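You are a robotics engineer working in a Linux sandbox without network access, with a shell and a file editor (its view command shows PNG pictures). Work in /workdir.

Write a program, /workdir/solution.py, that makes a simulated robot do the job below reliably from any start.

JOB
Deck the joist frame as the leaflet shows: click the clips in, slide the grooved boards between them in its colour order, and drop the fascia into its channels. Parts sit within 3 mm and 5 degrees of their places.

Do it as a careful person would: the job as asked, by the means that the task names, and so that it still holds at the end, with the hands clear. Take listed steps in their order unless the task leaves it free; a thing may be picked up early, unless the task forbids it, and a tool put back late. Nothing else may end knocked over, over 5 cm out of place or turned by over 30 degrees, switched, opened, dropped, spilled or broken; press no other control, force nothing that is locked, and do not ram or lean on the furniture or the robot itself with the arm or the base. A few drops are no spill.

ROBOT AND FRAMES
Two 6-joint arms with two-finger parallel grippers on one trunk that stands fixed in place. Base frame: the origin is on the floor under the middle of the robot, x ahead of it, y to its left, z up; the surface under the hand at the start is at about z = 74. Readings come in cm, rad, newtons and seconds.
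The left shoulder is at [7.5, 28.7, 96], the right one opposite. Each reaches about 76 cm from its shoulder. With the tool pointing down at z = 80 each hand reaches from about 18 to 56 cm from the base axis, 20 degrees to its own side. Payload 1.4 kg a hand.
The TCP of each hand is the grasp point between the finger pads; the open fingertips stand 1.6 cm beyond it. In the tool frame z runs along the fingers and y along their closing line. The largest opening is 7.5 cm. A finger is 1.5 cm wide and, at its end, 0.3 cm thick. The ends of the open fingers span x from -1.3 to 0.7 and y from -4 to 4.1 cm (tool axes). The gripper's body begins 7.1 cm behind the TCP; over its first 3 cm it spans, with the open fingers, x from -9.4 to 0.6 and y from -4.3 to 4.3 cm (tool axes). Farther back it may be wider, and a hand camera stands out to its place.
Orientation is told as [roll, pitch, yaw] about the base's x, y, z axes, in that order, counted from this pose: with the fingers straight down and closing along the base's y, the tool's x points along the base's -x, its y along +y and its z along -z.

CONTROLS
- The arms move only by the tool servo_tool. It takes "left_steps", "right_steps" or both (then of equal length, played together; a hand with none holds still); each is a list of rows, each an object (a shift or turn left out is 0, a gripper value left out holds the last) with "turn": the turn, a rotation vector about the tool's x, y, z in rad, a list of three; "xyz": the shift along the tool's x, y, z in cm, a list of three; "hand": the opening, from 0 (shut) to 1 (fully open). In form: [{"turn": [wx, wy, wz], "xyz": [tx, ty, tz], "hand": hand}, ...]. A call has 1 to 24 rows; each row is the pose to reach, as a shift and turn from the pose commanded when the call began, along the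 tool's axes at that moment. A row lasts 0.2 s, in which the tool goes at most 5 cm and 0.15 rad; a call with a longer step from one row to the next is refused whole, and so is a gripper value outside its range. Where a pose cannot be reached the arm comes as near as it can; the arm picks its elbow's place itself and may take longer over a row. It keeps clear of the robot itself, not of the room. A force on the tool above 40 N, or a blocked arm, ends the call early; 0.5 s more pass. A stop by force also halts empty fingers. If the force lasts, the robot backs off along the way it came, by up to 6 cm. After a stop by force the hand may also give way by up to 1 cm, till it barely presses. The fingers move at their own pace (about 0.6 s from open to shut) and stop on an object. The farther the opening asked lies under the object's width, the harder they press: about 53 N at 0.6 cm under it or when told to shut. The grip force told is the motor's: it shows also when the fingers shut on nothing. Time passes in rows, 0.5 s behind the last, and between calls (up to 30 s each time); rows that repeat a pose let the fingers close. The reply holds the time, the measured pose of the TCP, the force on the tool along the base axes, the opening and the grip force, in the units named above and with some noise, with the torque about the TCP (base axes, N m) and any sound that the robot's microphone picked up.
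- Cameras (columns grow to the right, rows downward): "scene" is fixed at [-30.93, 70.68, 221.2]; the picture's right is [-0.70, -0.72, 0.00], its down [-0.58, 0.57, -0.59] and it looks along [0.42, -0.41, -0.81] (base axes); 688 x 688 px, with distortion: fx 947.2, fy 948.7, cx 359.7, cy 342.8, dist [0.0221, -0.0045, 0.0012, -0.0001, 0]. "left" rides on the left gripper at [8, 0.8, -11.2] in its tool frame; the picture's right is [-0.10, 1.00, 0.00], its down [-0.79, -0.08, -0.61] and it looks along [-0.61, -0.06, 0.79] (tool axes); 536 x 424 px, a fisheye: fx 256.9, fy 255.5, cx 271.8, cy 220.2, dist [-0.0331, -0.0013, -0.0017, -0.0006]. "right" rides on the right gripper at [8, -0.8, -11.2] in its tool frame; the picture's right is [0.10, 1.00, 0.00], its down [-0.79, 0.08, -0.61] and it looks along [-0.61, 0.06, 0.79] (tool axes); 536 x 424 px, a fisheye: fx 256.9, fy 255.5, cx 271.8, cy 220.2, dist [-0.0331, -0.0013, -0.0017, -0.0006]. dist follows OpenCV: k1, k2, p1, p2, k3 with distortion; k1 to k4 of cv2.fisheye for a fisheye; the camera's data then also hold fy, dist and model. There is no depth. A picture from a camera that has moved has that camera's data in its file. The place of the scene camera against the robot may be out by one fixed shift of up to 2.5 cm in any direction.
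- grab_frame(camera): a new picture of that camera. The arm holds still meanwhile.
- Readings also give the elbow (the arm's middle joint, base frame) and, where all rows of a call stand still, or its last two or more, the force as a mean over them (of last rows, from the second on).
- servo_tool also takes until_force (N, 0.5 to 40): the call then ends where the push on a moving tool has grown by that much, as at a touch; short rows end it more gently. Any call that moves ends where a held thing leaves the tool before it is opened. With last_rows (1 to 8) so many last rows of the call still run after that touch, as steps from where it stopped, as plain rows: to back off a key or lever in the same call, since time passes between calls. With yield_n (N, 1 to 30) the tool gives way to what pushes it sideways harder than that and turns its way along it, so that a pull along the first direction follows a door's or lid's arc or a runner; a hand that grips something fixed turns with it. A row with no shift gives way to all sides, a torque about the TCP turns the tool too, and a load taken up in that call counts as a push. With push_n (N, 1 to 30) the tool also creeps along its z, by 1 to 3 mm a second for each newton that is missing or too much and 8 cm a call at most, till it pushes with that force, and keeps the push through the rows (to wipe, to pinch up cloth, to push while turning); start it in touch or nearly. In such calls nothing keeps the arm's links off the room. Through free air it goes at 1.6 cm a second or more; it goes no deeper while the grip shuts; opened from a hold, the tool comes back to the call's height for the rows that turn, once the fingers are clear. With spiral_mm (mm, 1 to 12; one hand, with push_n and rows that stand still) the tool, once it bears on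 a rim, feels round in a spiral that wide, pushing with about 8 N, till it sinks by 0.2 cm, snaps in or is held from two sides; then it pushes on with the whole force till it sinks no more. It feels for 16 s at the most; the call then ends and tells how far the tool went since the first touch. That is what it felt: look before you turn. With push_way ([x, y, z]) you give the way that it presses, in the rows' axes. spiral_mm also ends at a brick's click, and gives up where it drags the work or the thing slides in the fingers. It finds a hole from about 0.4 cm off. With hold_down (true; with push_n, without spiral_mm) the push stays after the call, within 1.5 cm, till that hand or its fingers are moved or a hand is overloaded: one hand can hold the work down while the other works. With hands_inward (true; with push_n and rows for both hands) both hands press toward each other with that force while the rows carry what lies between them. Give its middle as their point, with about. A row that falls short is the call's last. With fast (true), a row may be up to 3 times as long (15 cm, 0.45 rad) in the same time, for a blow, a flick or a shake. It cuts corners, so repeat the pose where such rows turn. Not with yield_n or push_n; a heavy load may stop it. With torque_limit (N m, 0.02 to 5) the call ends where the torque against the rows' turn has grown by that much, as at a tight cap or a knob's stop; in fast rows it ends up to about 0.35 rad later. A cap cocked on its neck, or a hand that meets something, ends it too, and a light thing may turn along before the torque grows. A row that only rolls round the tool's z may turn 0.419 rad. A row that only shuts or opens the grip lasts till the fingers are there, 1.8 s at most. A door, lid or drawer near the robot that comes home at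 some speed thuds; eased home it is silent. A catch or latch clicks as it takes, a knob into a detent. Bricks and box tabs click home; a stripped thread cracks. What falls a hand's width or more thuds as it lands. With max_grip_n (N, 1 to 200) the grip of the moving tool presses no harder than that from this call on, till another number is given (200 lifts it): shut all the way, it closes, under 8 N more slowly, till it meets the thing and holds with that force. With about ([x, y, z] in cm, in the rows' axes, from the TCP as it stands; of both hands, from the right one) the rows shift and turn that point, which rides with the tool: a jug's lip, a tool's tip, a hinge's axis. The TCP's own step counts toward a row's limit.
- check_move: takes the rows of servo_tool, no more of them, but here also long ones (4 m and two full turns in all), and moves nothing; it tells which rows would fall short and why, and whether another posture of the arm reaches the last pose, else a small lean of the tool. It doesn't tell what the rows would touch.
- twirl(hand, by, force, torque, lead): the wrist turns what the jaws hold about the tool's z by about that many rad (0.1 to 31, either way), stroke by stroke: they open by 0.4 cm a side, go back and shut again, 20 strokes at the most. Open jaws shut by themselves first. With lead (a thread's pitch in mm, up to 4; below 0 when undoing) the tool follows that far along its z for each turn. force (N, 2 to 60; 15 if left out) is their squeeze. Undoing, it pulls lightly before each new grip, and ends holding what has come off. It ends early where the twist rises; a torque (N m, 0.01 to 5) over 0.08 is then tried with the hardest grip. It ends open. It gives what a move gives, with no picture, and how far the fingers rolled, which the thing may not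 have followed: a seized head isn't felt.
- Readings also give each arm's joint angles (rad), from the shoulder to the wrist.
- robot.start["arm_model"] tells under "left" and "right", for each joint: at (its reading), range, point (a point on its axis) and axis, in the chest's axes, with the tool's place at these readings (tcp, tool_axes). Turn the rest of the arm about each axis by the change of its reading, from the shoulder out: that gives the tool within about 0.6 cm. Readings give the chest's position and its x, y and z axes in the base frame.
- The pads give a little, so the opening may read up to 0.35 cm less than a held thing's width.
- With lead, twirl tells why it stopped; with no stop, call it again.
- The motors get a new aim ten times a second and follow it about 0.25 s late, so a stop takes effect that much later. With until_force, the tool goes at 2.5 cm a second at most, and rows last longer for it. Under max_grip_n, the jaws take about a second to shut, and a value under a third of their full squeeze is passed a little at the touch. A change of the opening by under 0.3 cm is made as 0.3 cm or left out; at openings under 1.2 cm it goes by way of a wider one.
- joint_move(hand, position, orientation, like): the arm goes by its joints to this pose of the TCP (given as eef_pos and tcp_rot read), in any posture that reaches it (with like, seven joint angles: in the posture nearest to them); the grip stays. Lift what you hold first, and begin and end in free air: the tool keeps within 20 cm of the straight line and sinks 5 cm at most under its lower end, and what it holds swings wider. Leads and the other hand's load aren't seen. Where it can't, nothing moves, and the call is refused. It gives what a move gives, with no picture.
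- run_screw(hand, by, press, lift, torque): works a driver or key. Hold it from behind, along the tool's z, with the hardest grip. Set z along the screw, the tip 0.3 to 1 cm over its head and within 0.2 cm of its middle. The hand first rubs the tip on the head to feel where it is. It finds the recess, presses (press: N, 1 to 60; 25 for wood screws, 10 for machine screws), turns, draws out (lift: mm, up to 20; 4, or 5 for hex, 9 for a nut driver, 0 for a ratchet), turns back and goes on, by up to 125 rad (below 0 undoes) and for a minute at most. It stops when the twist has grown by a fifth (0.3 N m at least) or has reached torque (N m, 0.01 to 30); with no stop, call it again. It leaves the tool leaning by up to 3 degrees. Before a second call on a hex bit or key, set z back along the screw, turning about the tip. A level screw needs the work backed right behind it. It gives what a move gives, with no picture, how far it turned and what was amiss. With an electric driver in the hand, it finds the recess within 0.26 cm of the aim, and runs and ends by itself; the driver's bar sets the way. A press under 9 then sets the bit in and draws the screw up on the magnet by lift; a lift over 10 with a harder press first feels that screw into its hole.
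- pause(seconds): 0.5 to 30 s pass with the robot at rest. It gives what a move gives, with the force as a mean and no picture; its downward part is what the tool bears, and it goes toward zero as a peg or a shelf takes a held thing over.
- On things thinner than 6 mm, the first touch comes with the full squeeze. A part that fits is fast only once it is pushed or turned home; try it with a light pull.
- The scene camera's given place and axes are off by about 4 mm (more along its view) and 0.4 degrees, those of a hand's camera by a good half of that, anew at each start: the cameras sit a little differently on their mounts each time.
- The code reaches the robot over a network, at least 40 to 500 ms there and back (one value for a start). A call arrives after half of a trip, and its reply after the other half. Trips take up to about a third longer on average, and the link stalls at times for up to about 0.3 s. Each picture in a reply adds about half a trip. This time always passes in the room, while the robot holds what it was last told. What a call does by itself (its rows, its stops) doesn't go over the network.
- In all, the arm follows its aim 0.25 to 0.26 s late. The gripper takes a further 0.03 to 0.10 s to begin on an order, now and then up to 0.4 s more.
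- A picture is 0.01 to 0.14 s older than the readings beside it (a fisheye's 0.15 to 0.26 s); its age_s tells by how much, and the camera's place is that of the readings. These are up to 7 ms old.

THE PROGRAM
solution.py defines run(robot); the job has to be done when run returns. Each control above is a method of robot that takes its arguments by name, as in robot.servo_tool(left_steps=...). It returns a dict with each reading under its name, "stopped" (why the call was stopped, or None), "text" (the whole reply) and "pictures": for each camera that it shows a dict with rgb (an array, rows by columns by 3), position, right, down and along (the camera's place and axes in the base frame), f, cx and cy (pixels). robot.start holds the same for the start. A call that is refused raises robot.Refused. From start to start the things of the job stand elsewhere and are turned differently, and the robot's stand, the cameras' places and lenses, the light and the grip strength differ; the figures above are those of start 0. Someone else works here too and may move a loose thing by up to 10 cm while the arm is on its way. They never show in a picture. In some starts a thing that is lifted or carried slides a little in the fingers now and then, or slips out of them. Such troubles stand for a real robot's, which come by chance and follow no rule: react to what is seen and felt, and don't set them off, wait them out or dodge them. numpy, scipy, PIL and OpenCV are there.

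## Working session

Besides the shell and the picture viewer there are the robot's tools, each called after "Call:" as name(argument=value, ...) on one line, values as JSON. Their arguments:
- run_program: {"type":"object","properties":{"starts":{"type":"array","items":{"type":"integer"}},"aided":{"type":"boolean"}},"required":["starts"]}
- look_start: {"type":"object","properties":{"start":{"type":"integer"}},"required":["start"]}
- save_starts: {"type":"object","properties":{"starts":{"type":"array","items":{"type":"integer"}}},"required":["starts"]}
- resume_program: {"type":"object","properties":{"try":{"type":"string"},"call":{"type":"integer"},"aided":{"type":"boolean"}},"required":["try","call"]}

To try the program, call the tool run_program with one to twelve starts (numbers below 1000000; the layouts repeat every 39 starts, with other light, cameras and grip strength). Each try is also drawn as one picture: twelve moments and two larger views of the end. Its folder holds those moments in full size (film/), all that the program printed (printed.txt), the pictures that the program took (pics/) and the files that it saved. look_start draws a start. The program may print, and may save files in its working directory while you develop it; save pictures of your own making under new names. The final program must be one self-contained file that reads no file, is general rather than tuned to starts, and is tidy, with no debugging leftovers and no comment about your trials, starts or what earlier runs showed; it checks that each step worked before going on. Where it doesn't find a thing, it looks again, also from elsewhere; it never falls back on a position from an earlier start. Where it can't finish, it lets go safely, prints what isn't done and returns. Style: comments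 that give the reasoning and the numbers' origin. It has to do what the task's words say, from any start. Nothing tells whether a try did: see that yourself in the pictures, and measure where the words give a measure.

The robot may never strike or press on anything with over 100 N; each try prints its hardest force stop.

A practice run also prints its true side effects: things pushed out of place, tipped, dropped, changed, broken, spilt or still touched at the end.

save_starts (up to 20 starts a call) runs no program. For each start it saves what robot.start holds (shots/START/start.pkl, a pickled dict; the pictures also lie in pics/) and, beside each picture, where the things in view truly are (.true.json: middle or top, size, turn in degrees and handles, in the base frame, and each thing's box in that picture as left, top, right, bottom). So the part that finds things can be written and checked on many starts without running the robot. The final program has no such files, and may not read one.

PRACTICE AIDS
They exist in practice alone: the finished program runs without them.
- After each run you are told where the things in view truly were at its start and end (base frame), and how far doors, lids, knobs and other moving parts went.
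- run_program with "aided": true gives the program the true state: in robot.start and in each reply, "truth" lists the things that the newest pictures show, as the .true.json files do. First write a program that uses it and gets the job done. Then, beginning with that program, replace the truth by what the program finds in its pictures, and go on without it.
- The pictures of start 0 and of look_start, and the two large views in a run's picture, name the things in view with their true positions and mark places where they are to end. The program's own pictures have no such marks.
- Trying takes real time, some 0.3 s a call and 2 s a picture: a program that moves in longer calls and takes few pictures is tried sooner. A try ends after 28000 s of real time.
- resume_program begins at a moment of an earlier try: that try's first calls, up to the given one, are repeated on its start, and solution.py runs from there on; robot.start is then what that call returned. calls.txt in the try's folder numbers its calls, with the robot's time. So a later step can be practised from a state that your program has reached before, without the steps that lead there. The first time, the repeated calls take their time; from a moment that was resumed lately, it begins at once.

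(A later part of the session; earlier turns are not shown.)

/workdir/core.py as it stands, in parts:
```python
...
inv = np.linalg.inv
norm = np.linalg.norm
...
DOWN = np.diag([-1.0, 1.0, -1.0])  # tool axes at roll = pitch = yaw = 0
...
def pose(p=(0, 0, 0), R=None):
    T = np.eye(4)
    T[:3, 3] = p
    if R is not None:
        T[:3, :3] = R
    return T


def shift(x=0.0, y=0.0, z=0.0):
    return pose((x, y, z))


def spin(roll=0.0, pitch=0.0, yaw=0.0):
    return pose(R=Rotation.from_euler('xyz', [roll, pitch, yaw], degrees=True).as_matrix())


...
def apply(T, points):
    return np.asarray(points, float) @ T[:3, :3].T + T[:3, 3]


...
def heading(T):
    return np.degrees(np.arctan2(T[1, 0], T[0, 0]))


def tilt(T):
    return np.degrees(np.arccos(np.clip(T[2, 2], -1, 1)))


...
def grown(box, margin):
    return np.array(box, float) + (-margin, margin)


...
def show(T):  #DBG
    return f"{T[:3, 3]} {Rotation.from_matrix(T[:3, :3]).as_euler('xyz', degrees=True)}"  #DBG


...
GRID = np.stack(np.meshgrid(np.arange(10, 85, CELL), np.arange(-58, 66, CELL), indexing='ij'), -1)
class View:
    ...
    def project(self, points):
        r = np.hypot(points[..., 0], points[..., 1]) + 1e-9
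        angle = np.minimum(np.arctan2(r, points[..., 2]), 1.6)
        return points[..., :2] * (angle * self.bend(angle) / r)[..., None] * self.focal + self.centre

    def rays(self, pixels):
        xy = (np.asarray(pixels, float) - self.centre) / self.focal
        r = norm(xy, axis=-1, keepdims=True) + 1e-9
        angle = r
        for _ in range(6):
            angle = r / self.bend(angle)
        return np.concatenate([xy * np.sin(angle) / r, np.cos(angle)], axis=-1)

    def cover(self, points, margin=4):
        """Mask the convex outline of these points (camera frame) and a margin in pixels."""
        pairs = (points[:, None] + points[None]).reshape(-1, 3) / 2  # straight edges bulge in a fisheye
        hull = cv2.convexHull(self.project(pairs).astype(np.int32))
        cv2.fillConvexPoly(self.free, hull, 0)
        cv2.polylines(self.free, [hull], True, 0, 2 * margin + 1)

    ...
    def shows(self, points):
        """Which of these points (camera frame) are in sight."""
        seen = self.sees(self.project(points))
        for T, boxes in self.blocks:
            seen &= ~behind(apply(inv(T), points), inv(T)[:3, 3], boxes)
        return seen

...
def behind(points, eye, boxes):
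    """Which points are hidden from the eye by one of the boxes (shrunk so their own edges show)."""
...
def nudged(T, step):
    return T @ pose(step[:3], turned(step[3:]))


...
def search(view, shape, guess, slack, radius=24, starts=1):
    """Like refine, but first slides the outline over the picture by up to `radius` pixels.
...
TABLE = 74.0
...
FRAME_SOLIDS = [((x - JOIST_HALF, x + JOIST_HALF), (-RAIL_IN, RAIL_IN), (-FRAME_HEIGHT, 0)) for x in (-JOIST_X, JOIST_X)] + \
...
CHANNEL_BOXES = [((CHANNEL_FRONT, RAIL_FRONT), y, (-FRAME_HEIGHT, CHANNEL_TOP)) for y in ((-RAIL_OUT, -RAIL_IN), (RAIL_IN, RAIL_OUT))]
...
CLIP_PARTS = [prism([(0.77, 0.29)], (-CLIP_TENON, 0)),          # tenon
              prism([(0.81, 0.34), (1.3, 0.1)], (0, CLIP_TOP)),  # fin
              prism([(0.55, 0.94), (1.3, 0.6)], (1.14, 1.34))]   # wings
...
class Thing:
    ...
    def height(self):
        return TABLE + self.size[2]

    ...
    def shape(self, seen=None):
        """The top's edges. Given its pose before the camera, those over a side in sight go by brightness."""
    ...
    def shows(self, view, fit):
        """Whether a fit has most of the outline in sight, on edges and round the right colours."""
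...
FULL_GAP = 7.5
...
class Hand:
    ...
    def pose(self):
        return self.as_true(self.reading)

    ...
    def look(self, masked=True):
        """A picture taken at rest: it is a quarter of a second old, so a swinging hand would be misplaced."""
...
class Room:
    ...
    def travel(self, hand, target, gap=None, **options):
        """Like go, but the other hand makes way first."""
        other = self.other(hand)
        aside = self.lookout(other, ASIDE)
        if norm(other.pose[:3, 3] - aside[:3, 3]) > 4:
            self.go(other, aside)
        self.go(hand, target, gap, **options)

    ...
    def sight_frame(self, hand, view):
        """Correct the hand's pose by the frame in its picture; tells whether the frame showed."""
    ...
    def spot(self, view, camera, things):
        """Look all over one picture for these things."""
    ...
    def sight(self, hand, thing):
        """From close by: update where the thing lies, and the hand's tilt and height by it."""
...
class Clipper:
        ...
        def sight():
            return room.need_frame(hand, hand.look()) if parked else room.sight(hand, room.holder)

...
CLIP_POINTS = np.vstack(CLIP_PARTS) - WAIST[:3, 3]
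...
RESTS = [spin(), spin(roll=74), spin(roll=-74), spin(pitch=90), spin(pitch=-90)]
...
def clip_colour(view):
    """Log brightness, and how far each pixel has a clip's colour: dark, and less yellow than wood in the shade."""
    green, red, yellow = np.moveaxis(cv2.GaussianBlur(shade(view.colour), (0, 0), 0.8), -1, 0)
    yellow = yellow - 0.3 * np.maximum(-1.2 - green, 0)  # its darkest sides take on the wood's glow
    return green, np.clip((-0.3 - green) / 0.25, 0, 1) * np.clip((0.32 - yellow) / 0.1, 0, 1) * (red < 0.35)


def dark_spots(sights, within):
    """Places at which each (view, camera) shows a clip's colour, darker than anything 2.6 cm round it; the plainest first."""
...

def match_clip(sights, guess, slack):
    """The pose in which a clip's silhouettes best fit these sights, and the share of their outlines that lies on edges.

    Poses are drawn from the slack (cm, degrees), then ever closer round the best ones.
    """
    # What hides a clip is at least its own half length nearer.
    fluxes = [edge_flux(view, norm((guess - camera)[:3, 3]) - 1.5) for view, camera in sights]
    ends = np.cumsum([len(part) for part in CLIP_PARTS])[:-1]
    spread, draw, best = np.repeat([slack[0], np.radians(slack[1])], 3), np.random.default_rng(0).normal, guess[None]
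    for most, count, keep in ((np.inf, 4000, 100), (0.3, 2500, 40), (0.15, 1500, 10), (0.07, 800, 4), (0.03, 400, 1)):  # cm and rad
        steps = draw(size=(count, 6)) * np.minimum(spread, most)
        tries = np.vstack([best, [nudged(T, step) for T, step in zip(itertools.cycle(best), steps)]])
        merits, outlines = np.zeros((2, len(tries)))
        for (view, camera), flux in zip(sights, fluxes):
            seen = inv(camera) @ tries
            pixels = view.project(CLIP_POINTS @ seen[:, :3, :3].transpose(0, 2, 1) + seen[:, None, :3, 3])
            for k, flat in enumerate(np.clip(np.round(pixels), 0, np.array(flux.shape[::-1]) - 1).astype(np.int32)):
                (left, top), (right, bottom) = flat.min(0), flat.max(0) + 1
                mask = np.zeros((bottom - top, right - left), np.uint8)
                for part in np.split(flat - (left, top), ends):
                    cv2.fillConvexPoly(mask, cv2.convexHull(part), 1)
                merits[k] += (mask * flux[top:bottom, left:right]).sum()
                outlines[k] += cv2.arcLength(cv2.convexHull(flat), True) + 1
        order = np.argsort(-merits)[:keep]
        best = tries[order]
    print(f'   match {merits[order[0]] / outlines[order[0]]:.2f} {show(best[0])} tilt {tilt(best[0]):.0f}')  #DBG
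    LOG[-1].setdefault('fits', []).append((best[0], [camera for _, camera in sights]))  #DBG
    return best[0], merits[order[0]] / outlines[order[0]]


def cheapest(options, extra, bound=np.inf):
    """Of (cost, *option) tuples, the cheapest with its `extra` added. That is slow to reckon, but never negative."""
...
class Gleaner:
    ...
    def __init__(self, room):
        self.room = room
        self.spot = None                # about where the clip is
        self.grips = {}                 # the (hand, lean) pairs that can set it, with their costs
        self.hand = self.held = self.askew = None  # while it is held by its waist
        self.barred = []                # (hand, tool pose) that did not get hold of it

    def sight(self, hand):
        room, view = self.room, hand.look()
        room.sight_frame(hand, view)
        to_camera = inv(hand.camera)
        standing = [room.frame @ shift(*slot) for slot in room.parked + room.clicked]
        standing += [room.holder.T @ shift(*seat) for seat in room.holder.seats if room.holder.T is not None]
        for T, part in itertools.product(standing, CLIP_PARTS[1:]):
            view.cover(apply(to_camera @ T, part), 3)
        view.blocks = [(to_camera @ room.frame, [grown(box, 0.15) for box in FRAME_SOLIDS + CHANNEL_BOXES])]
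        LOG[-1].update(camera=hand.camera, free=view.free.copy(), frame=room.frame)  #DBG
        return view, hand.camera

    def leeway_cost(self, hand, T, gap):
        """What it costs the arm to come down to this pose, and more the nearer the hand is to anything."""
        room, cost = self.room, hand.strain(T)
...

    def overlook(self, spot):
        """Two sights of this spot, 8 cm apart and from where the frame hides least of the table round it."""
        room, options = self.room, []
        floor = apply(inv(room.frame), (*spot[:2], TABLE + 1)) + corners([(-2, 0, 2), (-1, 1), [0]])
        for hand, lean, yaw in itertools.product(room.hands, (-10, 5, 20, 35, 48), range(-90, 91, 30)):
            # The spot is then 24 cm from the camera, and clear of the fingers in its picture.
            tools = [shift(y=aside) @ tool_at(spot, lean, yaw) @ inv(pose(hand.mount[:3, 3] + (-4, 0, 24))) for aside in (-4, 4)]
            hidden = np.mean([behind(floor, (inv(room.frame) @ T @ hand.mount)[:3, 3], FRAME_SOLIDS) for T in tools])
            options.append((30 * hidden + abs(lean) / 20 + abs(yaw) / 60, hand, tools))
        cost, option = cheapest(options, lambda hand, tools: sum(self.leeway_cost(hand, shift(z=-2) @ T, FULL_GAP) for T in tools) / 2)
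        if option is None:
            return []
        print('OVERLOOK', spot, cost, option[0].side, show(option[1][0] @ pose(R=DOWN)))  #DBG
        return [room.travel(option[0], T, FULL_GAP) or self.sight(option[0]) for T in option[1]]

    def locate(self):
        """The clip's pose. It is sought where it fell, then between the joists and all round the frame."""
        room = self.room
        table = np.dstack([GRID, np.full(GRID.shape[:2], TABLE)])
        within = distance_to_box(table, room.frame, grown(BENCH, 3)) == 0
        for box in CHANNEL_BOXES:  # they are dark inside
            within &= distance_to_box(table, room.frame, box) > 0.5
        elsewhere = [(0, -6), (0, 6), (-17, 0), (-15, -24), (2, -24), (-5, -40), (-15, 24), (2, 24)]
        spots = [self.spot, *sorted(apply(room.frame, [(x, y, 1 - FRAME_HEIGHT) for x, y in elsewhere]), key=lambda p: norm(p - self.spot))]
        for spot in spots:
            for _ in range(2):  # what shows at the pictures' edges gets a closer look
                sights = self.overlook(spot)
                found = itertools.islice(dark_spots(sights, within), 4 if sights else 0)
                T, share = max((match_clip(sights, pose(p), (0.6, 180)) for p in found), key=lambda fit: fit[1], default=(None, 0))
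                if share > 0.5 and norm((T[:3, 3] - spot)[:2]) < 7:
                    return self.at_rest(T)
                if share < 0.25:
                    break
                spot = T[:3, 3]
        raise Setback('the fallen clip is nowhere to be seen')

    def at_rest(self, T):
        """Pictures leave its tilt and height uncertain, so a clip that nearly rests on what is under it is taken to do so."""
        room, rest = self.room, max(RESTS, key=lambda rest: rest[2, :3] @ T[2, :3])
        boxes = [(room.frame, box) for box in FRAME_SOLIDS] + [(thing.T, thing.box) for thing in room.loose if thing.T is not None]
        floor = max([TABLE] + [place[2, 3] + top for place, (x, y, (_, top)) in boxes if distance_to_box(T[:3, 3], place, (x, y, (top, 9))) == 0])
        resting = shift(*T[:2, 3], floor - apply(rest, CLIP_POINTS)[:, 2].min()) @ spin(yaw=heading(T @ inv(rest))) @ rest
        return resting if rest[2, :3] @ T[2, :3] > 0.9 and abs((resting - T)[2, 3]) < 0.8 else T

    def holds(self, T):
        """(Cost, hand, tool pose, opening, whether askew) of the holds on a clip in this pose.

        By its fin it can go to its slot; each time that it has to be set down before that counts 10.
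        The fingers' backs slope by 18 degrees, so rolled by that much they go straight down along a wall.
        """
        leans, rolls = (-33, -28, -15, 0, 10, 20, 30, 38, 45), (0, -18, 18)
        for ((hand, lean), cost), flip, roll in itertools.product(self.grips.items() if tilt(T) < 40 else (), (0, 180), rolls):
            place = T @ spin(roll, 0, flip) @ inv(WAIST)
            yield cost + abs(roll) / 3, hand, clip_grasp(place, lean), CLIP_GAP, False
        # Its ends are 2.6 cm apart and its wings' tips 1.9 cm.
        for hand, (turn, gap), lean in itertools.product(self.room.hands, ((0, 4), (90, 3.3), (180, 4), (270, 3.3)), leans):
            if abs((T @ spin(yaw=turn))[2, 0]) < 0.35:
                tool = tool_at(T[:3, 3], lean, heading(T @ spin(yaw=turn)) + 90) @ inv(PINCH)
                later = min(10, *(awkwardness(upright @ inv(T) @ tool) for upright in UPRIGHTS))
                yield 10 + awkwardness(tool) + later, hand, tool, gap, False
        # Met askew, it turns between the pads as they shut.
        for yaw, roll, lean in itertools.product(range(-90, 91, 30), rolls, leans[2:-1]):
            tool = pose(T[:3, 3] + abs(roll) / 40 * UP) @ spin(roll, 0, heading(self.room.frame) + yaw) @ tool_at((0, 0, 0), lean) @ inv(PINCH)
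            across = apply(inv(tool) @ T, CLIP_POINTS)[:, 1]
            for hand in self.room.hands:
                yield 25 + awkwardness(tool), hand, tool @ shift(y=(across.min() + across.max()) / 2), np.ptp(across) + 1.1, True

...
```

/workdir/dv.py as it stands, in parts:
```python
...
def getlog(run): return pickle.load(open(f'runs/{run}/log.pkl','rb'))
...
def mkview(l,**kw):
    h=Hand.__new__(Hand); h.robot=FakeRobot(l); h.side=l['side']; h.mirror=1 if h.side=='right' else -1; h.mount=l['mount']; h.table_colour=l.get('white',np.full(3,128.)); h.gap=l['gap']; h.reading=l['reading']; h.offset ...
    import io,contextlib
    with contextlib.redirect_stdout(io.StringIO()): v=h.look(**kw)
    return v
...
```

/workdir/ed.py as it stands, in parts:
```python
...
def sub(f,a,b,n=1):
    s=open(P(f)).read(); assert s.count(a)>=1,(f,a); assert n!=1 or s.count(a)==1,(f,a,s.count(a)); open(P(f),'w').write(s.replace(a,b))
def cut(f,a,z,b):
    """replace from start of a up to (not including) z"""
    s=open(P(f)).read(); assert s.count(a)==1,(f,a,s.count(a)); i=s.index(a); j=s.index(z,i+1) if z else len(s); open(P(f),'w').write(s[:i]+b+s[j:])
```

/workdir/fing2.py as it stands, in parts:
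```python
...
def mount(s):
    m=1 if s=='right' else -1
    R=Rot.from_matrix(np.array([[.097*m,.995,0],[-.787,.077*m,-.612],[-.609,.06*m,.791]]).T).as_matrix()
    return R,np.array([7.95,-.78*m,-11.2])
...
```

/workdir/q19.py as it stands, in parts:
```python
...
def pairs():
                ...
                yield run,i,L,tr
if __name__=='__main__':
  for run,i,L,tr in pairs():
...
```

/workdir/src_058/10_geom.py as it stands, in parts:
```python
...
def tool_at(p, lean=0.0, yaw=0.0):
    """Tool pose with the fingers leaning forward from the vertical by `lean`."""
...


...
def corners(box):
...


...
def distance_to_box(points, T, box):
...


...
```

View /workdir/v/a.png

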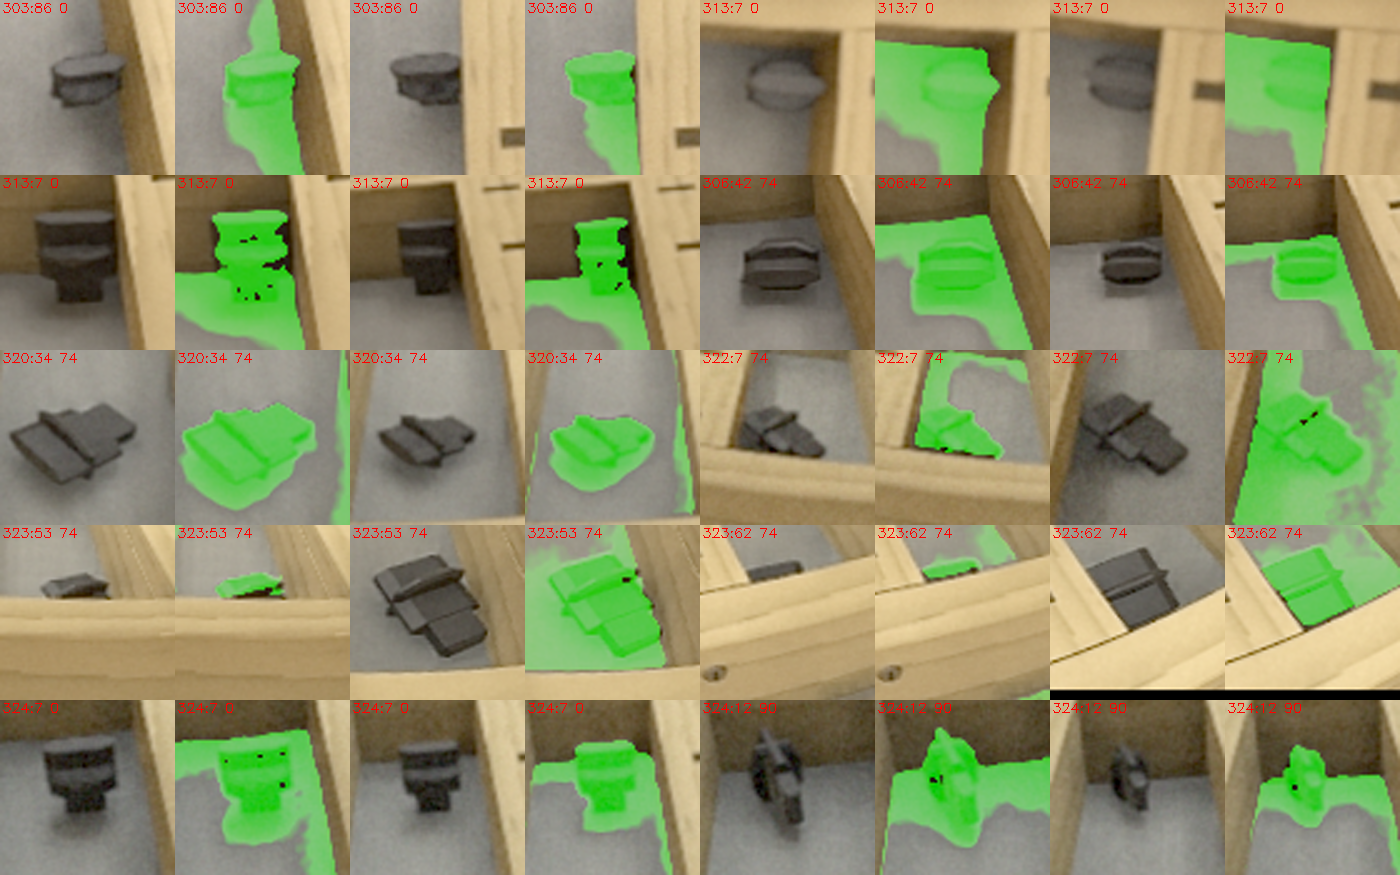

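```bash
cd /workdir && cat > q21.py <<'E'
from q19 import *
import sys,time
def rested(T,floor):
    k=np.argmax([r[2,:3]@T[2,:3] for r in RESTS]); rest=RESTS[k]
    return shift(*T[:2,3],floor+LOW[k])@spin(yaw=heading(T@inv(rest)))@rest
LOW=[-apply(r,CLIP_POINTS)[:,2].min() for r in RESTS]
def flux2(view,distance,level):
    free = view.shows(distance * view.rays(np.indices(view.free.shape)[::-1].reshape(2, -1).T)).reshape(view.free.shape)
    green, own = clip_colour(view)
    slope = np.array(np.gradient(green))
    slope *= cv2.dilate(own, np.ones((5, 5))) * free / (norm(slope, axis=0) + 0.04)
    if level is not None: own=own*np.clip((level+.6-green)/.3,0,1)
    return np.gradient(slope[0], axis=0) + np.gradient(slope[1], axis=1) + (0.12 * own - 0.1) * free
def match(sights,guess,slack,floor=None,rel=False):
    def lev(view,camera):
        u,v=view.project(apply(inv(camera),guess[:3,3])).astype(int); g=clip_colour(view)[0][max(0,v-10):v+11,max(0,u-10):u+11]
        return np.percentile(g,25) if rel and g.size else None
    fluxes = [flux2(view, norm((guess - camera)[:3, 3]) - 1.5,lev(view,camera)) for view, camera in sights]
    ends = np.cumsum([len(part) for part in CLIP_PARTS])[:-1]
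    spread, draw, best = np.repeat([slack[0], np.radians(slack[1])], 3), np.random.default_rng(0).normal, guess[None]
    for most, count, keep in ((np.inf, 4000, 100), (0.3, 2500, 40), (0.15, 1500, 10), (0.07, 800, 4), (0.03, 400, 1)):
        steps = draw(size=(count, 6)) * np.minimum(spread, most)
        tries = np.vstack([best, [nudged(T, step) for T, step in zip(itertools.cycle(best), steps)]])
        if floor: tries=np.array([rested(T,floor) for T in tries])
        merits, outlines = np.zeros((2, len(tries)))
        for (view, camera), flux in zip(sights, fluxes):
            seen = inv(camera) @ tries
            pixels = view.project(CLIP_POINTS @ seen[:, :3, :3].transpose(0, 2, 1) + seen[:, None, :3, 3])
            for k, flat in enumerate(np.clip(np.round(pixels), 0, np.array(flux.shape[::-1]) - 1).astype(np.int32)):
                (left, top), (right, bottom) = flat.min(0), flat.max(0) + 1
                mask = np.zeros((bottom - top, right - left), np.uint8)
                for part in np.split(flat - (left, top), ends):
                    cv2.fillConvexPoly(mask, cv2.convexHull(part), 1)
                merits[k] += (mask * flux[top:bottom, left:right]).sum()
                outlines[k] += cv2.arcLength(cv2.convexHull(flat), True) + 1
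        order = np.argsort(-merits)[:keep]; best = tries[order]
    return best[0], merits[order[0]] / outlines[order[0]],merits[order[0]]
def sights_of(L,i):
    out=[]
    for l in L[i:i+2]:
        v=mkview(l); v.free=l['free']; v.blocks=[(inv(l['camera'])@l['frame'],[grown(b,.15) for b in FRAME_SOLIDS+CHANNEL_BOXES])]; out.append((v,l['camera']))
    return out
if __name__=='__main__':
  n=0
  for run,i,L,tr in pairs():
    b=L[i+1]; aim=(L[i]['pose']@shift(*(L[i]['mount'][:3,3]+(-4,0,24))))[:3,3]/2+(b['pose']@shift(*(b['mount'][:3,3]+(-4,0,24))))[:3,3]/2
    for t in tr:
        p=apply(inv(b['frame']),t['centre'])
        if norm((t['centre']-aim)[:2])<7 and abs(p[0])<3 and abs(p[1])<12 and p[2]<0:
            n+=1
            if n%2!=int(sys.argv[1]): continue
            S=sights_of(L,i); 
            with contextlib.redirect_stdout(io.StringIO()): sp=[q for q in itertools.islice(dark_spots(S,np.ones(GRID.shape[:2],bool)),6) if norm((q-t['centre'])[:2])<3]
            s=f"{run[:3]}:{run[-3:]}:{i:2} t{t['tilt']:2}"
            if not sp: print(s,'no spot'); continue
            s+=f' spot{(sp[0]-t["centre"]).round()}'
            for fl,rel in ((None,0),(TABLE,0),(None,1),(TABLE,1)):
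                T,sh,m=match(S,pose(sp[0]),(1 if fl else .6,180),fl,rel); c=apply(T,(0,0,-.61))
                s+=f' | {sh:.2f} {m:3.0f} e{norm((c-t["centre"])[:2]):.1f} t{tilt(T):3.0f}'
            print(s,flush=True)
E
(timeout 560 python3 q21.py 0 > o0.txt & timeout 560 python3 q21.py 1 > o1.txt; wait); sort o0.txt o1.txt
```

```text
056:303:86 t 0 spot[0. 1. 2.] | 0.58 134 e1.0 t 62 | 0.70 130 e0.1 t  0 | 0.34  73 e0.6 t121 | 0.39  82 e0.6 t 90
056:309: 7 t 0 spot[-0.  1.  1.] | 0.86 156 e0.2 t  2 | 0.86 157 e0.2 t  0 | 0.60 108 e0.2 t  3 | 0.60 109 e0.2 t  0
056:313: 7 t 0 spot[ 0. -1.  2.] | 0.49 124 e0.6 t133 | 0.46 109 e1.3 t 74 | 0.22  42 e0.3 t 17 | 0.18  38 e1.4 t 90
056:313: 9 t 0 spot[0. 1. 2.] | 0.36  78 e1.7 t 21 | 0.32  70 e1.2 t 74 | 0.31  60 e0.7 t 27 | 0.25  52 e0.5 t 90
056:313:13 t 0 no spot
057:300:32 t74 spot[-0.  0.  0.] | 1.01 238 e0.2 t 67 | 0.98 238 e0.2 t 74 | 0.93 217 e0.2 t 64 | 0.86 208 e0.2 t 74
057:303:32 t90 spot[ 1.  0. -0.] | 0.88 189 e0.1 t 90 | 0.95 200 e0.1 t 90 | 0.78 161 e0.1 t 86 | 0.77 162 e0.1 t 90
057:309: 7 t 0 spot[-0.  1.  0.] | 0.94 192 e0.2 t  2 | 0.93 191 e0.2 t  0 | 0.74 147 e0.3 t  4 | 0.70 143 e0.3 t  0
057:313: 7 t 0 spot[0. 2. 0.] | 0.57 142 e1.9 t163 | 0.59 134 e1.0 t  0 | 0.39  80 e1.3 t 50 | 0.33  54 e0.4 t 74
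057:313: 9 t 0 spot[ 0. -1.  1.] | 0.60 141 e0.8 t 95 | 0.54 125 e0.7 t 74 | 0.50  89 e0.2 t 19 | 0.46  79 e0.2 t  0
058:306:42 t74 spot[0. 1. 0.] | 0.85 163 e1.3 t 95 | 0.88 153 e0.8 t 74 | 0.73 120 e0.9 t110 | 0.62 108 e0.7 t 74
058:306:43 t74 spot[0. 1. 0.] | 0.85 163 e0.6 t 34 | 0.85 157 e0.9 t 74 | 0.63 112 e0.4 t 31 | 0.56 101 e0.7 t 74
058:306:44 t74 spot[0. 1. 0.] | 0.80 166 e1.4 t 84 | 0.85 158 e0.9 t 74 | 0.67 114 e0.2 t 60 | 0.57 102 e0.7 t 74
058:313: 7 t 0 spot[0. 2. 0.] | 0.60 148 e1.3 t156 | 0.59 136 e0.9 t  0 | 0.41  83 e0.1 t 19 | 0.32  52 e0.4 t 74
058:313: 9 t 0 spot[ 0. -1.  1.] | 0.57 137 e0.6 t 88 | 0.51 121 e0.6 t 74 | 0.50  89 e0.2 t 18 | 0.44  77 e0.1 t  0
058:320:34 t74 spot[0. 1. 0.] | 0.95 223 e0.6 t 69 | 0.98 233 e0.3 t 74 | 0.65 149 e0.2 t 69 | 0.64 150 e0.2 t 74
058:322: 7 t74 spot[-1. -2.  1.] | 0.76 165 e0.6 t 77 | 0.80 173 e0.2 t 74 | 0.50 107 e0.2 t 67 | 0.54 115 e0.2 t 74
058:322: 9 t74 no spot
058:322:11 t74 spot[ 1. -0.  0.] | 0.69 127 e0.8 t108 | 0.62 130 e0.1 t 74 | 0.54 106 e0.1 t 69 | 0.53 113 e0.1 t 74
058:323:53 t74 spot[ 0. -0.  1.] | 0.70 166 e0.3 t 80 | 0.73 174 e0.2 t 74 | 0.52 123 e0.2 t 77 | 0.56 134 e0.1 t 74
058:323:62 t74 spot[-0.  0.  2.] | 0.31  78 e0.5 t 36 | 0.31  80 e0.1 t 74 | 0.30  77 e0.1 t 73 | 0.30  77 e0.1 t 74
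058:324: 7 t 0 spot[-0.  2.  2.] | 0.79 175 e0.7 t 17 | 0.83 174 e0.4 t  0 | 0.48  86 e0.7 t 65 | 0.31  66 e0.3 t  0
058:324:12 t90 spot[ 1. -2. -0.] | 0.66 130 e0.8 t 25 | 0.73 135 e0.5 t 90 | 0.46  81 e1.6 t 20 | 0.43  75 e1.0 t 90
```

```bash
cd /workdir && grep -nE '^!|OVERLOOK|PUT|Setback|^pic|look' runs/058_start321/trace.txt | cut -c1-170 | head -24; python3 -c "
from dv import *
L=getlog('058_start321')
for i in range(9,16):
    l=L[i]; f=[t for t in l['truth'] if 'fascia' in t['name']]
    print(i,l['side'],l['t'],show(l['pose']@pose(R=DOWN)),[(t['centre'],t['yaw'],t['tilt']) for t in f])
"; grep -n -A32 'def drawn_in' src/40_hand.py
```

```text
62:!DROP [(array([-11., -21.,  -4.]), 74)]
63:OVERLOOK [41.78 -7.14 75.  ] 1.0 right [ 41.02 -10.22  88.49] [  0. -20.   0.]
72:!GLEAN [-11. -21.  -4.] 74 20 left 4 False [  0. -10. -47.] [74]
89:PUT 10.978521529057916 [-18.     0.    -4.05] [-74.     0.    -0.18] | [30.3  15.21 76.12] [  0. -10. -90.]
100:OVERLOOK [30.3  14.84 74.95] 0.25 left [33.07 10.15 88.36] [ 0. -5.  0.]
109:!GLEAN [-18.  -0.  -4.] 74 13 left 4 False [-0. 28. 89.] [74]
125:PUT 2.4561200716450804 [-18.     8.    -2.56] [  0.     0.   149.82] | [29.8  22.03 77.04] [ -0. -46.  60.]
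136:OVERLOOK [30.28 22.84 76.44] 0.25 left [33.04 18.15 89.85] [ 0. -5.  0.]
147:!GLEAN [-18.   8.  -3.] 0 1 left 1.7 False [ -0. -20. -30.] [0]
188:!-> True 122
211:!DROP [(array([ -1., -12.,   2.]), 0)]
212:OVERLOOK [46.88  5.08 75.  ] 12.011607897615553 left [45.88  1.42 88.67] [  0. -20. -60.]
224:!GLEAN [ -1. -12.   2.] 0 0 left 1.7 False [  0. -30.   4.] [0]
262:!-> True 48
280:! 238.0 ['heard: thud']
283:!DROP [(array([ -3., -16.,  -4.]), 74)]
284:OVERLOOK [46.58  2.87 75.  ] 22.1251896239024 left [45.58 -0.78 88.67] [  0. -20. -60.]
296:OVERLOOK [38.74  3.02 76.78] 6.0 left [37.94 -1.68 90.45] [  0. -20.   0.]
307:OVERLOOK [48.32  8.9  75.  ] 2.0 left [47.32  5.25 88.67] [  0. -20. -60.]
318:OVERLOOK [38.8   3.23 76.96] 6.0 left [38.   -1.46 90.63] [  0. -20.   0.]
329:OVERLOOK [50.38 -9.09 75.  ] 1.1945382305588512 right [ 49.61 -12.17  88.49] [  0. -20.   0.]
339:OVERLOOK [44.96 -1.74 74.84] 1.2320510097046082 right [44.19 -4.81 88.34] [  0. -20.   0.]
350:!GLEAN [ -3. -17.  -4.] 74 23 right 4 False [ -0. -20.  22.] [74]
368:PUT 11.509028252377366 [-18.     4.    -4.05] [ 74.     0.   -30.18] | [30.03 18.39 76.09] [  0. -20.  60.]
9 left 41.6 [36.81 -5.62 85.3 ] [  0.11 -10.32 -46.37] [([29.9, -3.2, 77.7], -103.0, 0)]
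10 left 44.6 [36.59 -5.75 78.62] [ -0.02 -10.24 -46.89] [([29.9, -3.2, 77.7], -103.0, 0)]
11 left 46.4 [36.6  -5.93 77.68] [ -0.37  -9.76 -46.45] [([29.9, -3.2, 77.7], -103.0, 0)]
12 left 56.9 [30.42 15.05 81.32] [  0.71  -9.95 -90.16] [([29.9, -3.2, 77.7], -103.0, 0)]
13 left 58.6 [30.31 15.28 78.03] [ -0.27  -9.67 -89.99] [([29.9, -3.2, 77.7], -103.0, 0)]
14 left 70.8 [32.99 10.07 88.44] [-0.35 -5.11 -0.49] [([32.6, -4.1, 74.8], -93.0, 90)]
15 left 72.5 [33.04 18.17 88.22] [ 0.51 -4.88 -0.08] [([32.6, -4.1, 74.8], -93.0, 90)]
123:    def drawn_in(self, T):
124-        """The pose, drawn towards the shoulder until the elbow is well bent."""
125-        inward = (self.arm.pivots[0] - T[:3, 3]) * (1, 1, 0)
126-        steps = (pose(inward / norm(inward) * step) @ T for step in range(8))
127-        return next((step for step in steps if self.reaches(step, 0.75)), T)
128-
129-    def detour(self, start, end):
130-        """Poses to pass on the way, if a straight line would run a joint into its stop: those of a move by the joints."""
131-        first, last = (self.arm.solve(self.as_read(T)) for T in (start, end))
132-        joints, parts = first, np.arange(1, 6) / 6
133-        for part in parts:
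134-            if joints is not None:
135-                joints = self.arm.solve(self.as_read(between(start, end, part)), joints)
136-                joints = joints if self.arm.allows(joints, 0.3) else None
137-        if first is None or last is None or (joints is not None and np.abs(joints - last).max() < 1):
138-            return []
139-        vias = [self.as_true(self.arm.forward(first + part * (last - first))[0]) for part in parts]
140-        print('   DETOUR')  #DBG
141-        return [pose((*T[:2, 3], between(start, end, part)[2, 3]), T[:3, :3]) for T, part in zip(vias, parts)]
142-
143-    def crossing(self, start, end):
144-        """Poses to pass between these two. A long load that turns close by would hit the robot, so it is taken further out."""
145-        for out in range(0, 16, 2):
146-            way = [shift(out) @ start, *self.detour(shift(out) @ start, shift(out) @ end), shift(out) @ end]
147-            if all(self.off_body(between(a, b, part), self.gap) > 0 for a, b in zip(way, way[1:]) for part in np.arange(1, 8) / 8):
148-                if out: print('   OUT', out)  #DBG
149-                return way if out else way[1:-1]
150-        return self.detour(start, end)
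151-
152-    def told(self, words):
153-        return words in self.reply['text']
154-
155-    def send(self, aims, gap=None, **options):
```

```bash
cd /workdir && sed -n 89,101p runs/058_start321/trace.txt | cut -c1-200; awk '{t=$0} /./' runs/058_start321/calls.txt | sed -n '1p;60,82p' | cut -c1-200; sed -n 155,235p src/40_hand.py
```

```text
PUT 10.978521529057916 [-18.     0.    -4.05] [-74.     0.    -0.18] | [30.3  15.21 76.12] [  0. -10. -90.]
   l t=56.9 n=16 at [30.42 15.05 81.32] lag [ 0.12 -0.15  0.2 ] F [0.  0.6 0.7] gap 2.53/50  
   pic 12 left
   frame 0.98/181 offset [0.44 0.4  0.01] twist [ 2.25 -0.11 -0.88]
   l t=58.6 n=5 at [30.31 15.28 78.03] lag [ 0.12 -0.08  0.11] F [0.1 0.8 0.8] gap 2.51/50  
   pic 13 left
   frame 0.98/143 offset [0.41 0.4  0.03] twist [ 2.34 -0.12 -0.85]
   l t=59.7 n=2 at [30.37 15.23 77.17] lag [ 0.18 -0.06  0.16] F [-0.1  0.7 -0.2] gap 2.51/50  
   l t=61.7 n=7 at [30.49 15.15 75.95] lag [ 0.3  -0.14  0.39] F [-0.1  0.4  2.5] gap 2.51/50  
   l t=63.0 n=3 at [30.37 15.17 75.74] lag [ 0.18 -0.12  0.18] F [0.1 0.1 0.1] gap 3.9/0  
   l t=65.8 n=11 at [30.09 15.36 81.34] lag [-0.1   0.07 -0.22] F [-0.3  0.2 -0.3] gap 3.9/0  
OVERLOOK [30.3  14.84 74.95] 0.25 left [33.07 10.15 88.36] [ 0. -5.  0.]
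   l t=70.8 n=22 at [32.99 10.07 88.44] lag [-0.08 -0.08  0.08] F [-0.7  0.1  0.2] gap 7.5/0  
1 2.4 s servo_tool
60 102.0 s servo_tool
61 104.7 s servo_tool
62 109.2 s servo_tool
63 109.2 s grab_frame
64 110.8 s servo_tool
65 110.9 s grab_frame
66 115.8 s servo_tool
67 115.9 s grab_frame
68 118.2 s servo_tool
69 118.3 s grab_frame
70 119.9 s servo_tool
71 119.9 s grab_frame
72 121.7 s servo_tool
73 123.0 s servo_tool
74 125.2 s servo_tool
75 128.0 s servo_tool
76 128.1 s grab_frame
77 131.3 s servo_tool
78 131.3 s grab_frame
79 134.6 s servo_tool
80 134.6 s grab_frame
81 137.9 s servo_tool
82 137.9 s grab_frame
    def send(self, aims, gap=None, **options):
        """One call through these commanded poses; tells whether it ran to its end."""
        rows = []
        for aim in aims:
            step = inv(self.aim) @ aim
            rows.append({'xyz': step[:3, 3].tolist(), 'turn': rotvec(step).tolist()})
            if gap is not None:
                rows[-1]['hand'] = gap / FULL_GAP
        self.note(self.robot.servo_tool(**{self.side + '_steps': rows}, **options))
        # A call that is cut short leaves the command where the tool stands.
        whole = not self.reply['stopped'] and not self.told('out of reach') and not self.told('now the measured')
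        self.aim = aims[-1] if whole else self.reading
        extra = [t for t in self.reply['text'].split('\n') if not t.startswith(('left_', 'right_', 'time_s', 'chest', 'left joints', 'right joints'))]  #DBG
        print(f"   {self.side[0]} t={self.reply['time_s']} n={len(rows)} at {self.pose[:3, 3]} lag {self.reading[:3, 3] - aims[-1][:3, 3]} F {self.force} gap {self.gap}/{self.reply[self.side + '_gripper_force']:.0f} { {k: v for k, v in options.items() if k != 'push_way'} or ''} {extra or ''}")  #DBG
        if self.told('heard') and not self.told('heard: snap'): print('!', self.reply['time_s'], [t for t in extra if 'heard' in t])  #DBG
        if self.told('out of reach'):  # the arm is still swinging from its sudden halt
            self.note({**self.robot.pause(seconds=1.0), 'text': self.reply['text'], 'stopped': self.reply['stopped']})
            self.aim = self.reading
        if self.load and self.gap < 0.55 * self.load:
            self.load = None
            raise Slip(f'what the {self.side} hand held has slipped out')
        return whole

    def follow(self, aims, gap=None, pace=4.5, rest=1, **options):
        """Go through commanded poses in straight lines at up to `pace` cm a row, then rest some rows.

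        The arms are springy and would swing on after a sudden stop, so each leg is eased in and out.
        """
        rows, last = [], self.aim
        for aim in aims:
            way, turn = aim[:3, 3] - last[:3, 3], rotvec(aim[:3, :3] @ last[:3, :3].T)
            count = int(np.ceil(np.pi / 2 * max(norm(way) / pace, norm(turn) / 0.14, 1e-6)))
            rows += [between(last, aim, part) for part in (1 - np.cos(np.pi * np.arange(1, count + 1) / count)) / 2]
            last = aim
        rows += [last] * rest
        calls = np.array_split(np.arange(len(rows)), (len(rows) + 23) // 24)
        return all(self.send(rows[call[0]:call[-1] + 1], gap, **options) for call in calls)

    def move(self, *targets, **options):
        return self.follow([self.as_read(T) for T in targets], **options)

    def miss(self, target, point):
        """Shift and turn that would bring `point` (tool axes) to where it is with the tool at the target."""
        return ((target - self.pose) @ point)[:3, 3], rotvec(target[:3, :3] @ self.pose[:3, :3].T)

    def aimed_off(self, target, point, askew):
        """The command plus what the tool misses. A turn under `askew` (rad) would only be lost in the wrist's friction."""
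        way, turn = self.miss(target, point)
        turn = turned(turn * (norm(turn) >= askew))
        return pose(self.aim[:3, 3] + way - (turn - np.eye(3)) @ self.pose[:3, :3] @ point[:3, 3], turn @ self.aim[:3, :3])

    def settle(self, target, within=0.1, tries=3, above=0.15, askew=0.015, point=shift()):
        """Joint friction leaves the tool some millimetres off its command, so aim off by what is missing.

        It is content with `point` `within` this distance sideways, up to `above` too high or low, and `askew`.
        """
        for attempt in range(tries + 1):
            way, turn = self.miss(target, point)
            if norm(way[:2]) < within and abs(way[2]) < above and norm(turn) < askew:
                return True
            # Friction accounts for a centimetre; a tool that lags more is up against something.
            blocked = attempt and norm(self.aim[:3, 3] - self.reading[:3, 3]) > 1.8
            if attempt == tries or blocked or not self.follow([self.aimed_off(target, point, askew)], pace=1.5):
                return False

    def come_down(self, aim):
        """Reach a command from above, with each joint already turning the way that it turns to go further down.

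        Friction then holds every joint back alike each time, and the tool goes on down without swerving.
        """
        joints = self.arm.solve(aim, self.joints)
        if joints is None:
            raise Setback(f'the {self.side} arm does not reach that far')
        rates = np.linalg.solve(self.arm.forward(joints)[1], (0, 0, -1, 0, 0, 0))
        run_up = shift(z=2.5) @ self.arm.forward(joints - np.where(rates > -0.001, PLAY, -PLAY))[0]
        self.follow([shift(z=1.5) @ self.aim, run_up, run_up, aim], pace=1.2, rest=2)

    def bent(self, T, point, forces):
        """Commands with which the tool at T (as read) pushes straight down through a point (tool axes) with these forces.

        The wrist is far softer than the shoulder, so a command that just sinks would push askew.
```

```bash
cd /workdir && cat > e1.py <<'E'
from ed import *
f='62_strays'
sub(f,'''def match_clip(sights, guess, slack):
    """The pose in which a clip's silhouettes best fit these sights, and the share of their outlines that lies on edges.

    Poses are drawn from the slack (cm, degrees), then ever closer round the best ones.
    """''','''def at_rest(T, floor):
    """The nearest pose in which a clip rests on a floor of this height."""
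    rest = max(RESTS, key=lambda rest: rest[2, :3] @ T[2, :3])
    return shift(*T[:2, 3], floor - (CLIP_POINTS @ rest[2, :3]).min()) @ spin(yaw=heading(T @ rest.T)) @ rest


def match_clip(sights, guess, slack, floor=None):
    """The pose in which a clip's silhouettes best fit these sights, and the share of their outlines that lies on edges.

    Poses are drawn from the slack (cm, degrees), then ever closer round the best ones; given a floor, only such as rest on it.
    """''')
sub(f,'''        tries = np.vstack([best, [nudged(T, step) for T, step in zip(itertools.cycle(best), steps)]])
''','''        tries = [*best, *map(nudged, itertools.cycle(best), steps)]
        tries = np.array(tries if floor is None else [at_rest(T, floor) for T in tries])
''')
cut(f,'    def at_rest(self, T):','    def holds(self, T):','''    def match(self, sights, spot):
        """Two pictures leave its tilt uncertain, so a clip is taken to rest on what is under it unless it plainly leans."""
        room = self.room
        boxes = [(room.frame, box) for box in FRAME_SOLIDS] + [(thing.T, thing.box) for thing in room.loose if thing.T is not None]
        floor = max([TABLE] + [T[2, 3] + top for T, (x, y, (_, top)) in boxes if distance_to_box(spot, T, (x, y, (top, 9))) == 0])
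        resting, leaning = match_clip(sights, pose(spot), (1, 180), floor), match_clip(sights, pose(spot), (0.6, 180))
        return leaning if leaning[1] > resting[1] + 0.12 else resting

''')
sub(f,"max((match_clip(sights, pose(p), (0.6, 180)) for p in found), key","max((self.match(sights, p) for p in found), key")
sub(f,"                    return self.at_rest(T)\n","                    return T\n")
sub(f,"        self.barred = []                # (hand, tool pose) that did not get hold of it\n","        self.barred = []                # (hand, tool pose) that did not get hold of it\n        self.viewed = []                # (hand, lean, yaw) from which it has been sought\n")
cut(f,'    def sight(self, hand):','        view.blocks = [(to_camera','''    def sight(self, hand):
        """A picture in which the clips that stand in their places are covered, and its camera."""
        room, holder, view = self.room, self.room.holder, hand.look()
        room.sight_frame(hand, view)
        to_camera = inv(hand.camera)
        standing = [to_camera @ room.frame @ shift(*slot) for slot in room.parked + room.clicked]
        if holder.T is not None:
            guess = to_camera @ holder.T
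            fit = search(view, holder.shape(guess), guess, (1, 1, 0.7, 2, 2, 4), starts=8)
            print(f'   holder {fit.share:.2f}/{fit.count} moved', show(inv(guess) @ fit.T))  #DBG
            standing += [(fit.T if fit.share > 0.6 and fit.count > 30 else guess) @ shift(*seat) for seat in holder.seats]
        for T, part in itertools.product(standing, CLIP_PARTS[1:]):
            view.cover(apply(T, part), 3)
''')
cut(f,'    def overlook(self, spot):','    def locate(self):','''    def overlook(self, spot):
        """Two sights of this spot, 8 cm apart, from where the frame hides least of the table round it; rather from a new side."""
        room, options, sights = self.room, [], []
        floor = apply(inv(room.frame), (*spot[:2], TABLE + 1)) + corners([(-2, 0, 2), (-1, 1), [0]])
        for side in itertools.product(room.hands, (-10, 5, 20, 35, 48), range(-90, 91, 30)):
            hand, lean, yaw = side
            # The spot is then 24 cm from the camera, and clear of the fingers in its picture.
            tools = [shift(y=aside) @ tool_at(spot, lean, yaw) @ inv(pose(hand.mount[:3, 3] + (-4, 0, 24))) for aside in (-4, 4)]
            hidden = np.mean([behind(floor, (inv(room.frame) @ T @ hand.mount)[:3, 3], FRAME_SOLIDS) for T in tools])
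            stale = sum(side == other and norm(spot - where) < 5 for other, where in self.viewed)
            options.append((30 * hidden + abs(lean) / 20 + abs(yaw) / 60 + 6 * stale, side, tools))
        cost, option = cheapest(options, lambda side, tools: sum(self.leeway_cost(side[0], shift(z=-2) @ T, FULL_GAP) for T in tools) / 2)
        if option:
            side, tools = option
            print('OVERLOOK', spot, cost, side[0].side, side[1:])  #DBG
            self.viewed.append((side, spot))
            for T in tools:
                room.travel(side[0], T, FULL_GAP)
                sights.append(self.sight(side[0]))
        return sights

''')
sub(f,"        self.barred = []                # (hand, tool pose) that did not get hold of it\n        self.viewed = []                # (hand, lean, yaw) from which it has been sought\n","        self.barred = []                # (hand, tool pose) that did not get hold of it\n        self.viewed = []                # ((hand, lean, yaw), spot) of each look for it\n")
sub(f,"        self.barred = []\n\n","        self.barred, self.viewed = [], []\n\n")
E
python3 e1.py && ./build.sh x18.py && python3 -c "import solution" && grep -n -A14 'def nudged\|def heading' src/10_geom.py | head -40
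```

```text
70:def heading(T):
71-    return np.degrees(np.arctan2(T[1, 0], T[0, 0]))
72-
73-
74-def tilt(T):
75-    return np.degrees(np.arccos(np.clip(T[2, 2], -1, 1)))
76-
77-
78-def corners(box):
79-    return np.array([(x, y, z) for x in box[0] for y in box[1] for z in box[2]], float)
80-
81-
82-def grown(box, margin):
83-    return np.array(box, float) + (-margin, margin)
84-
```

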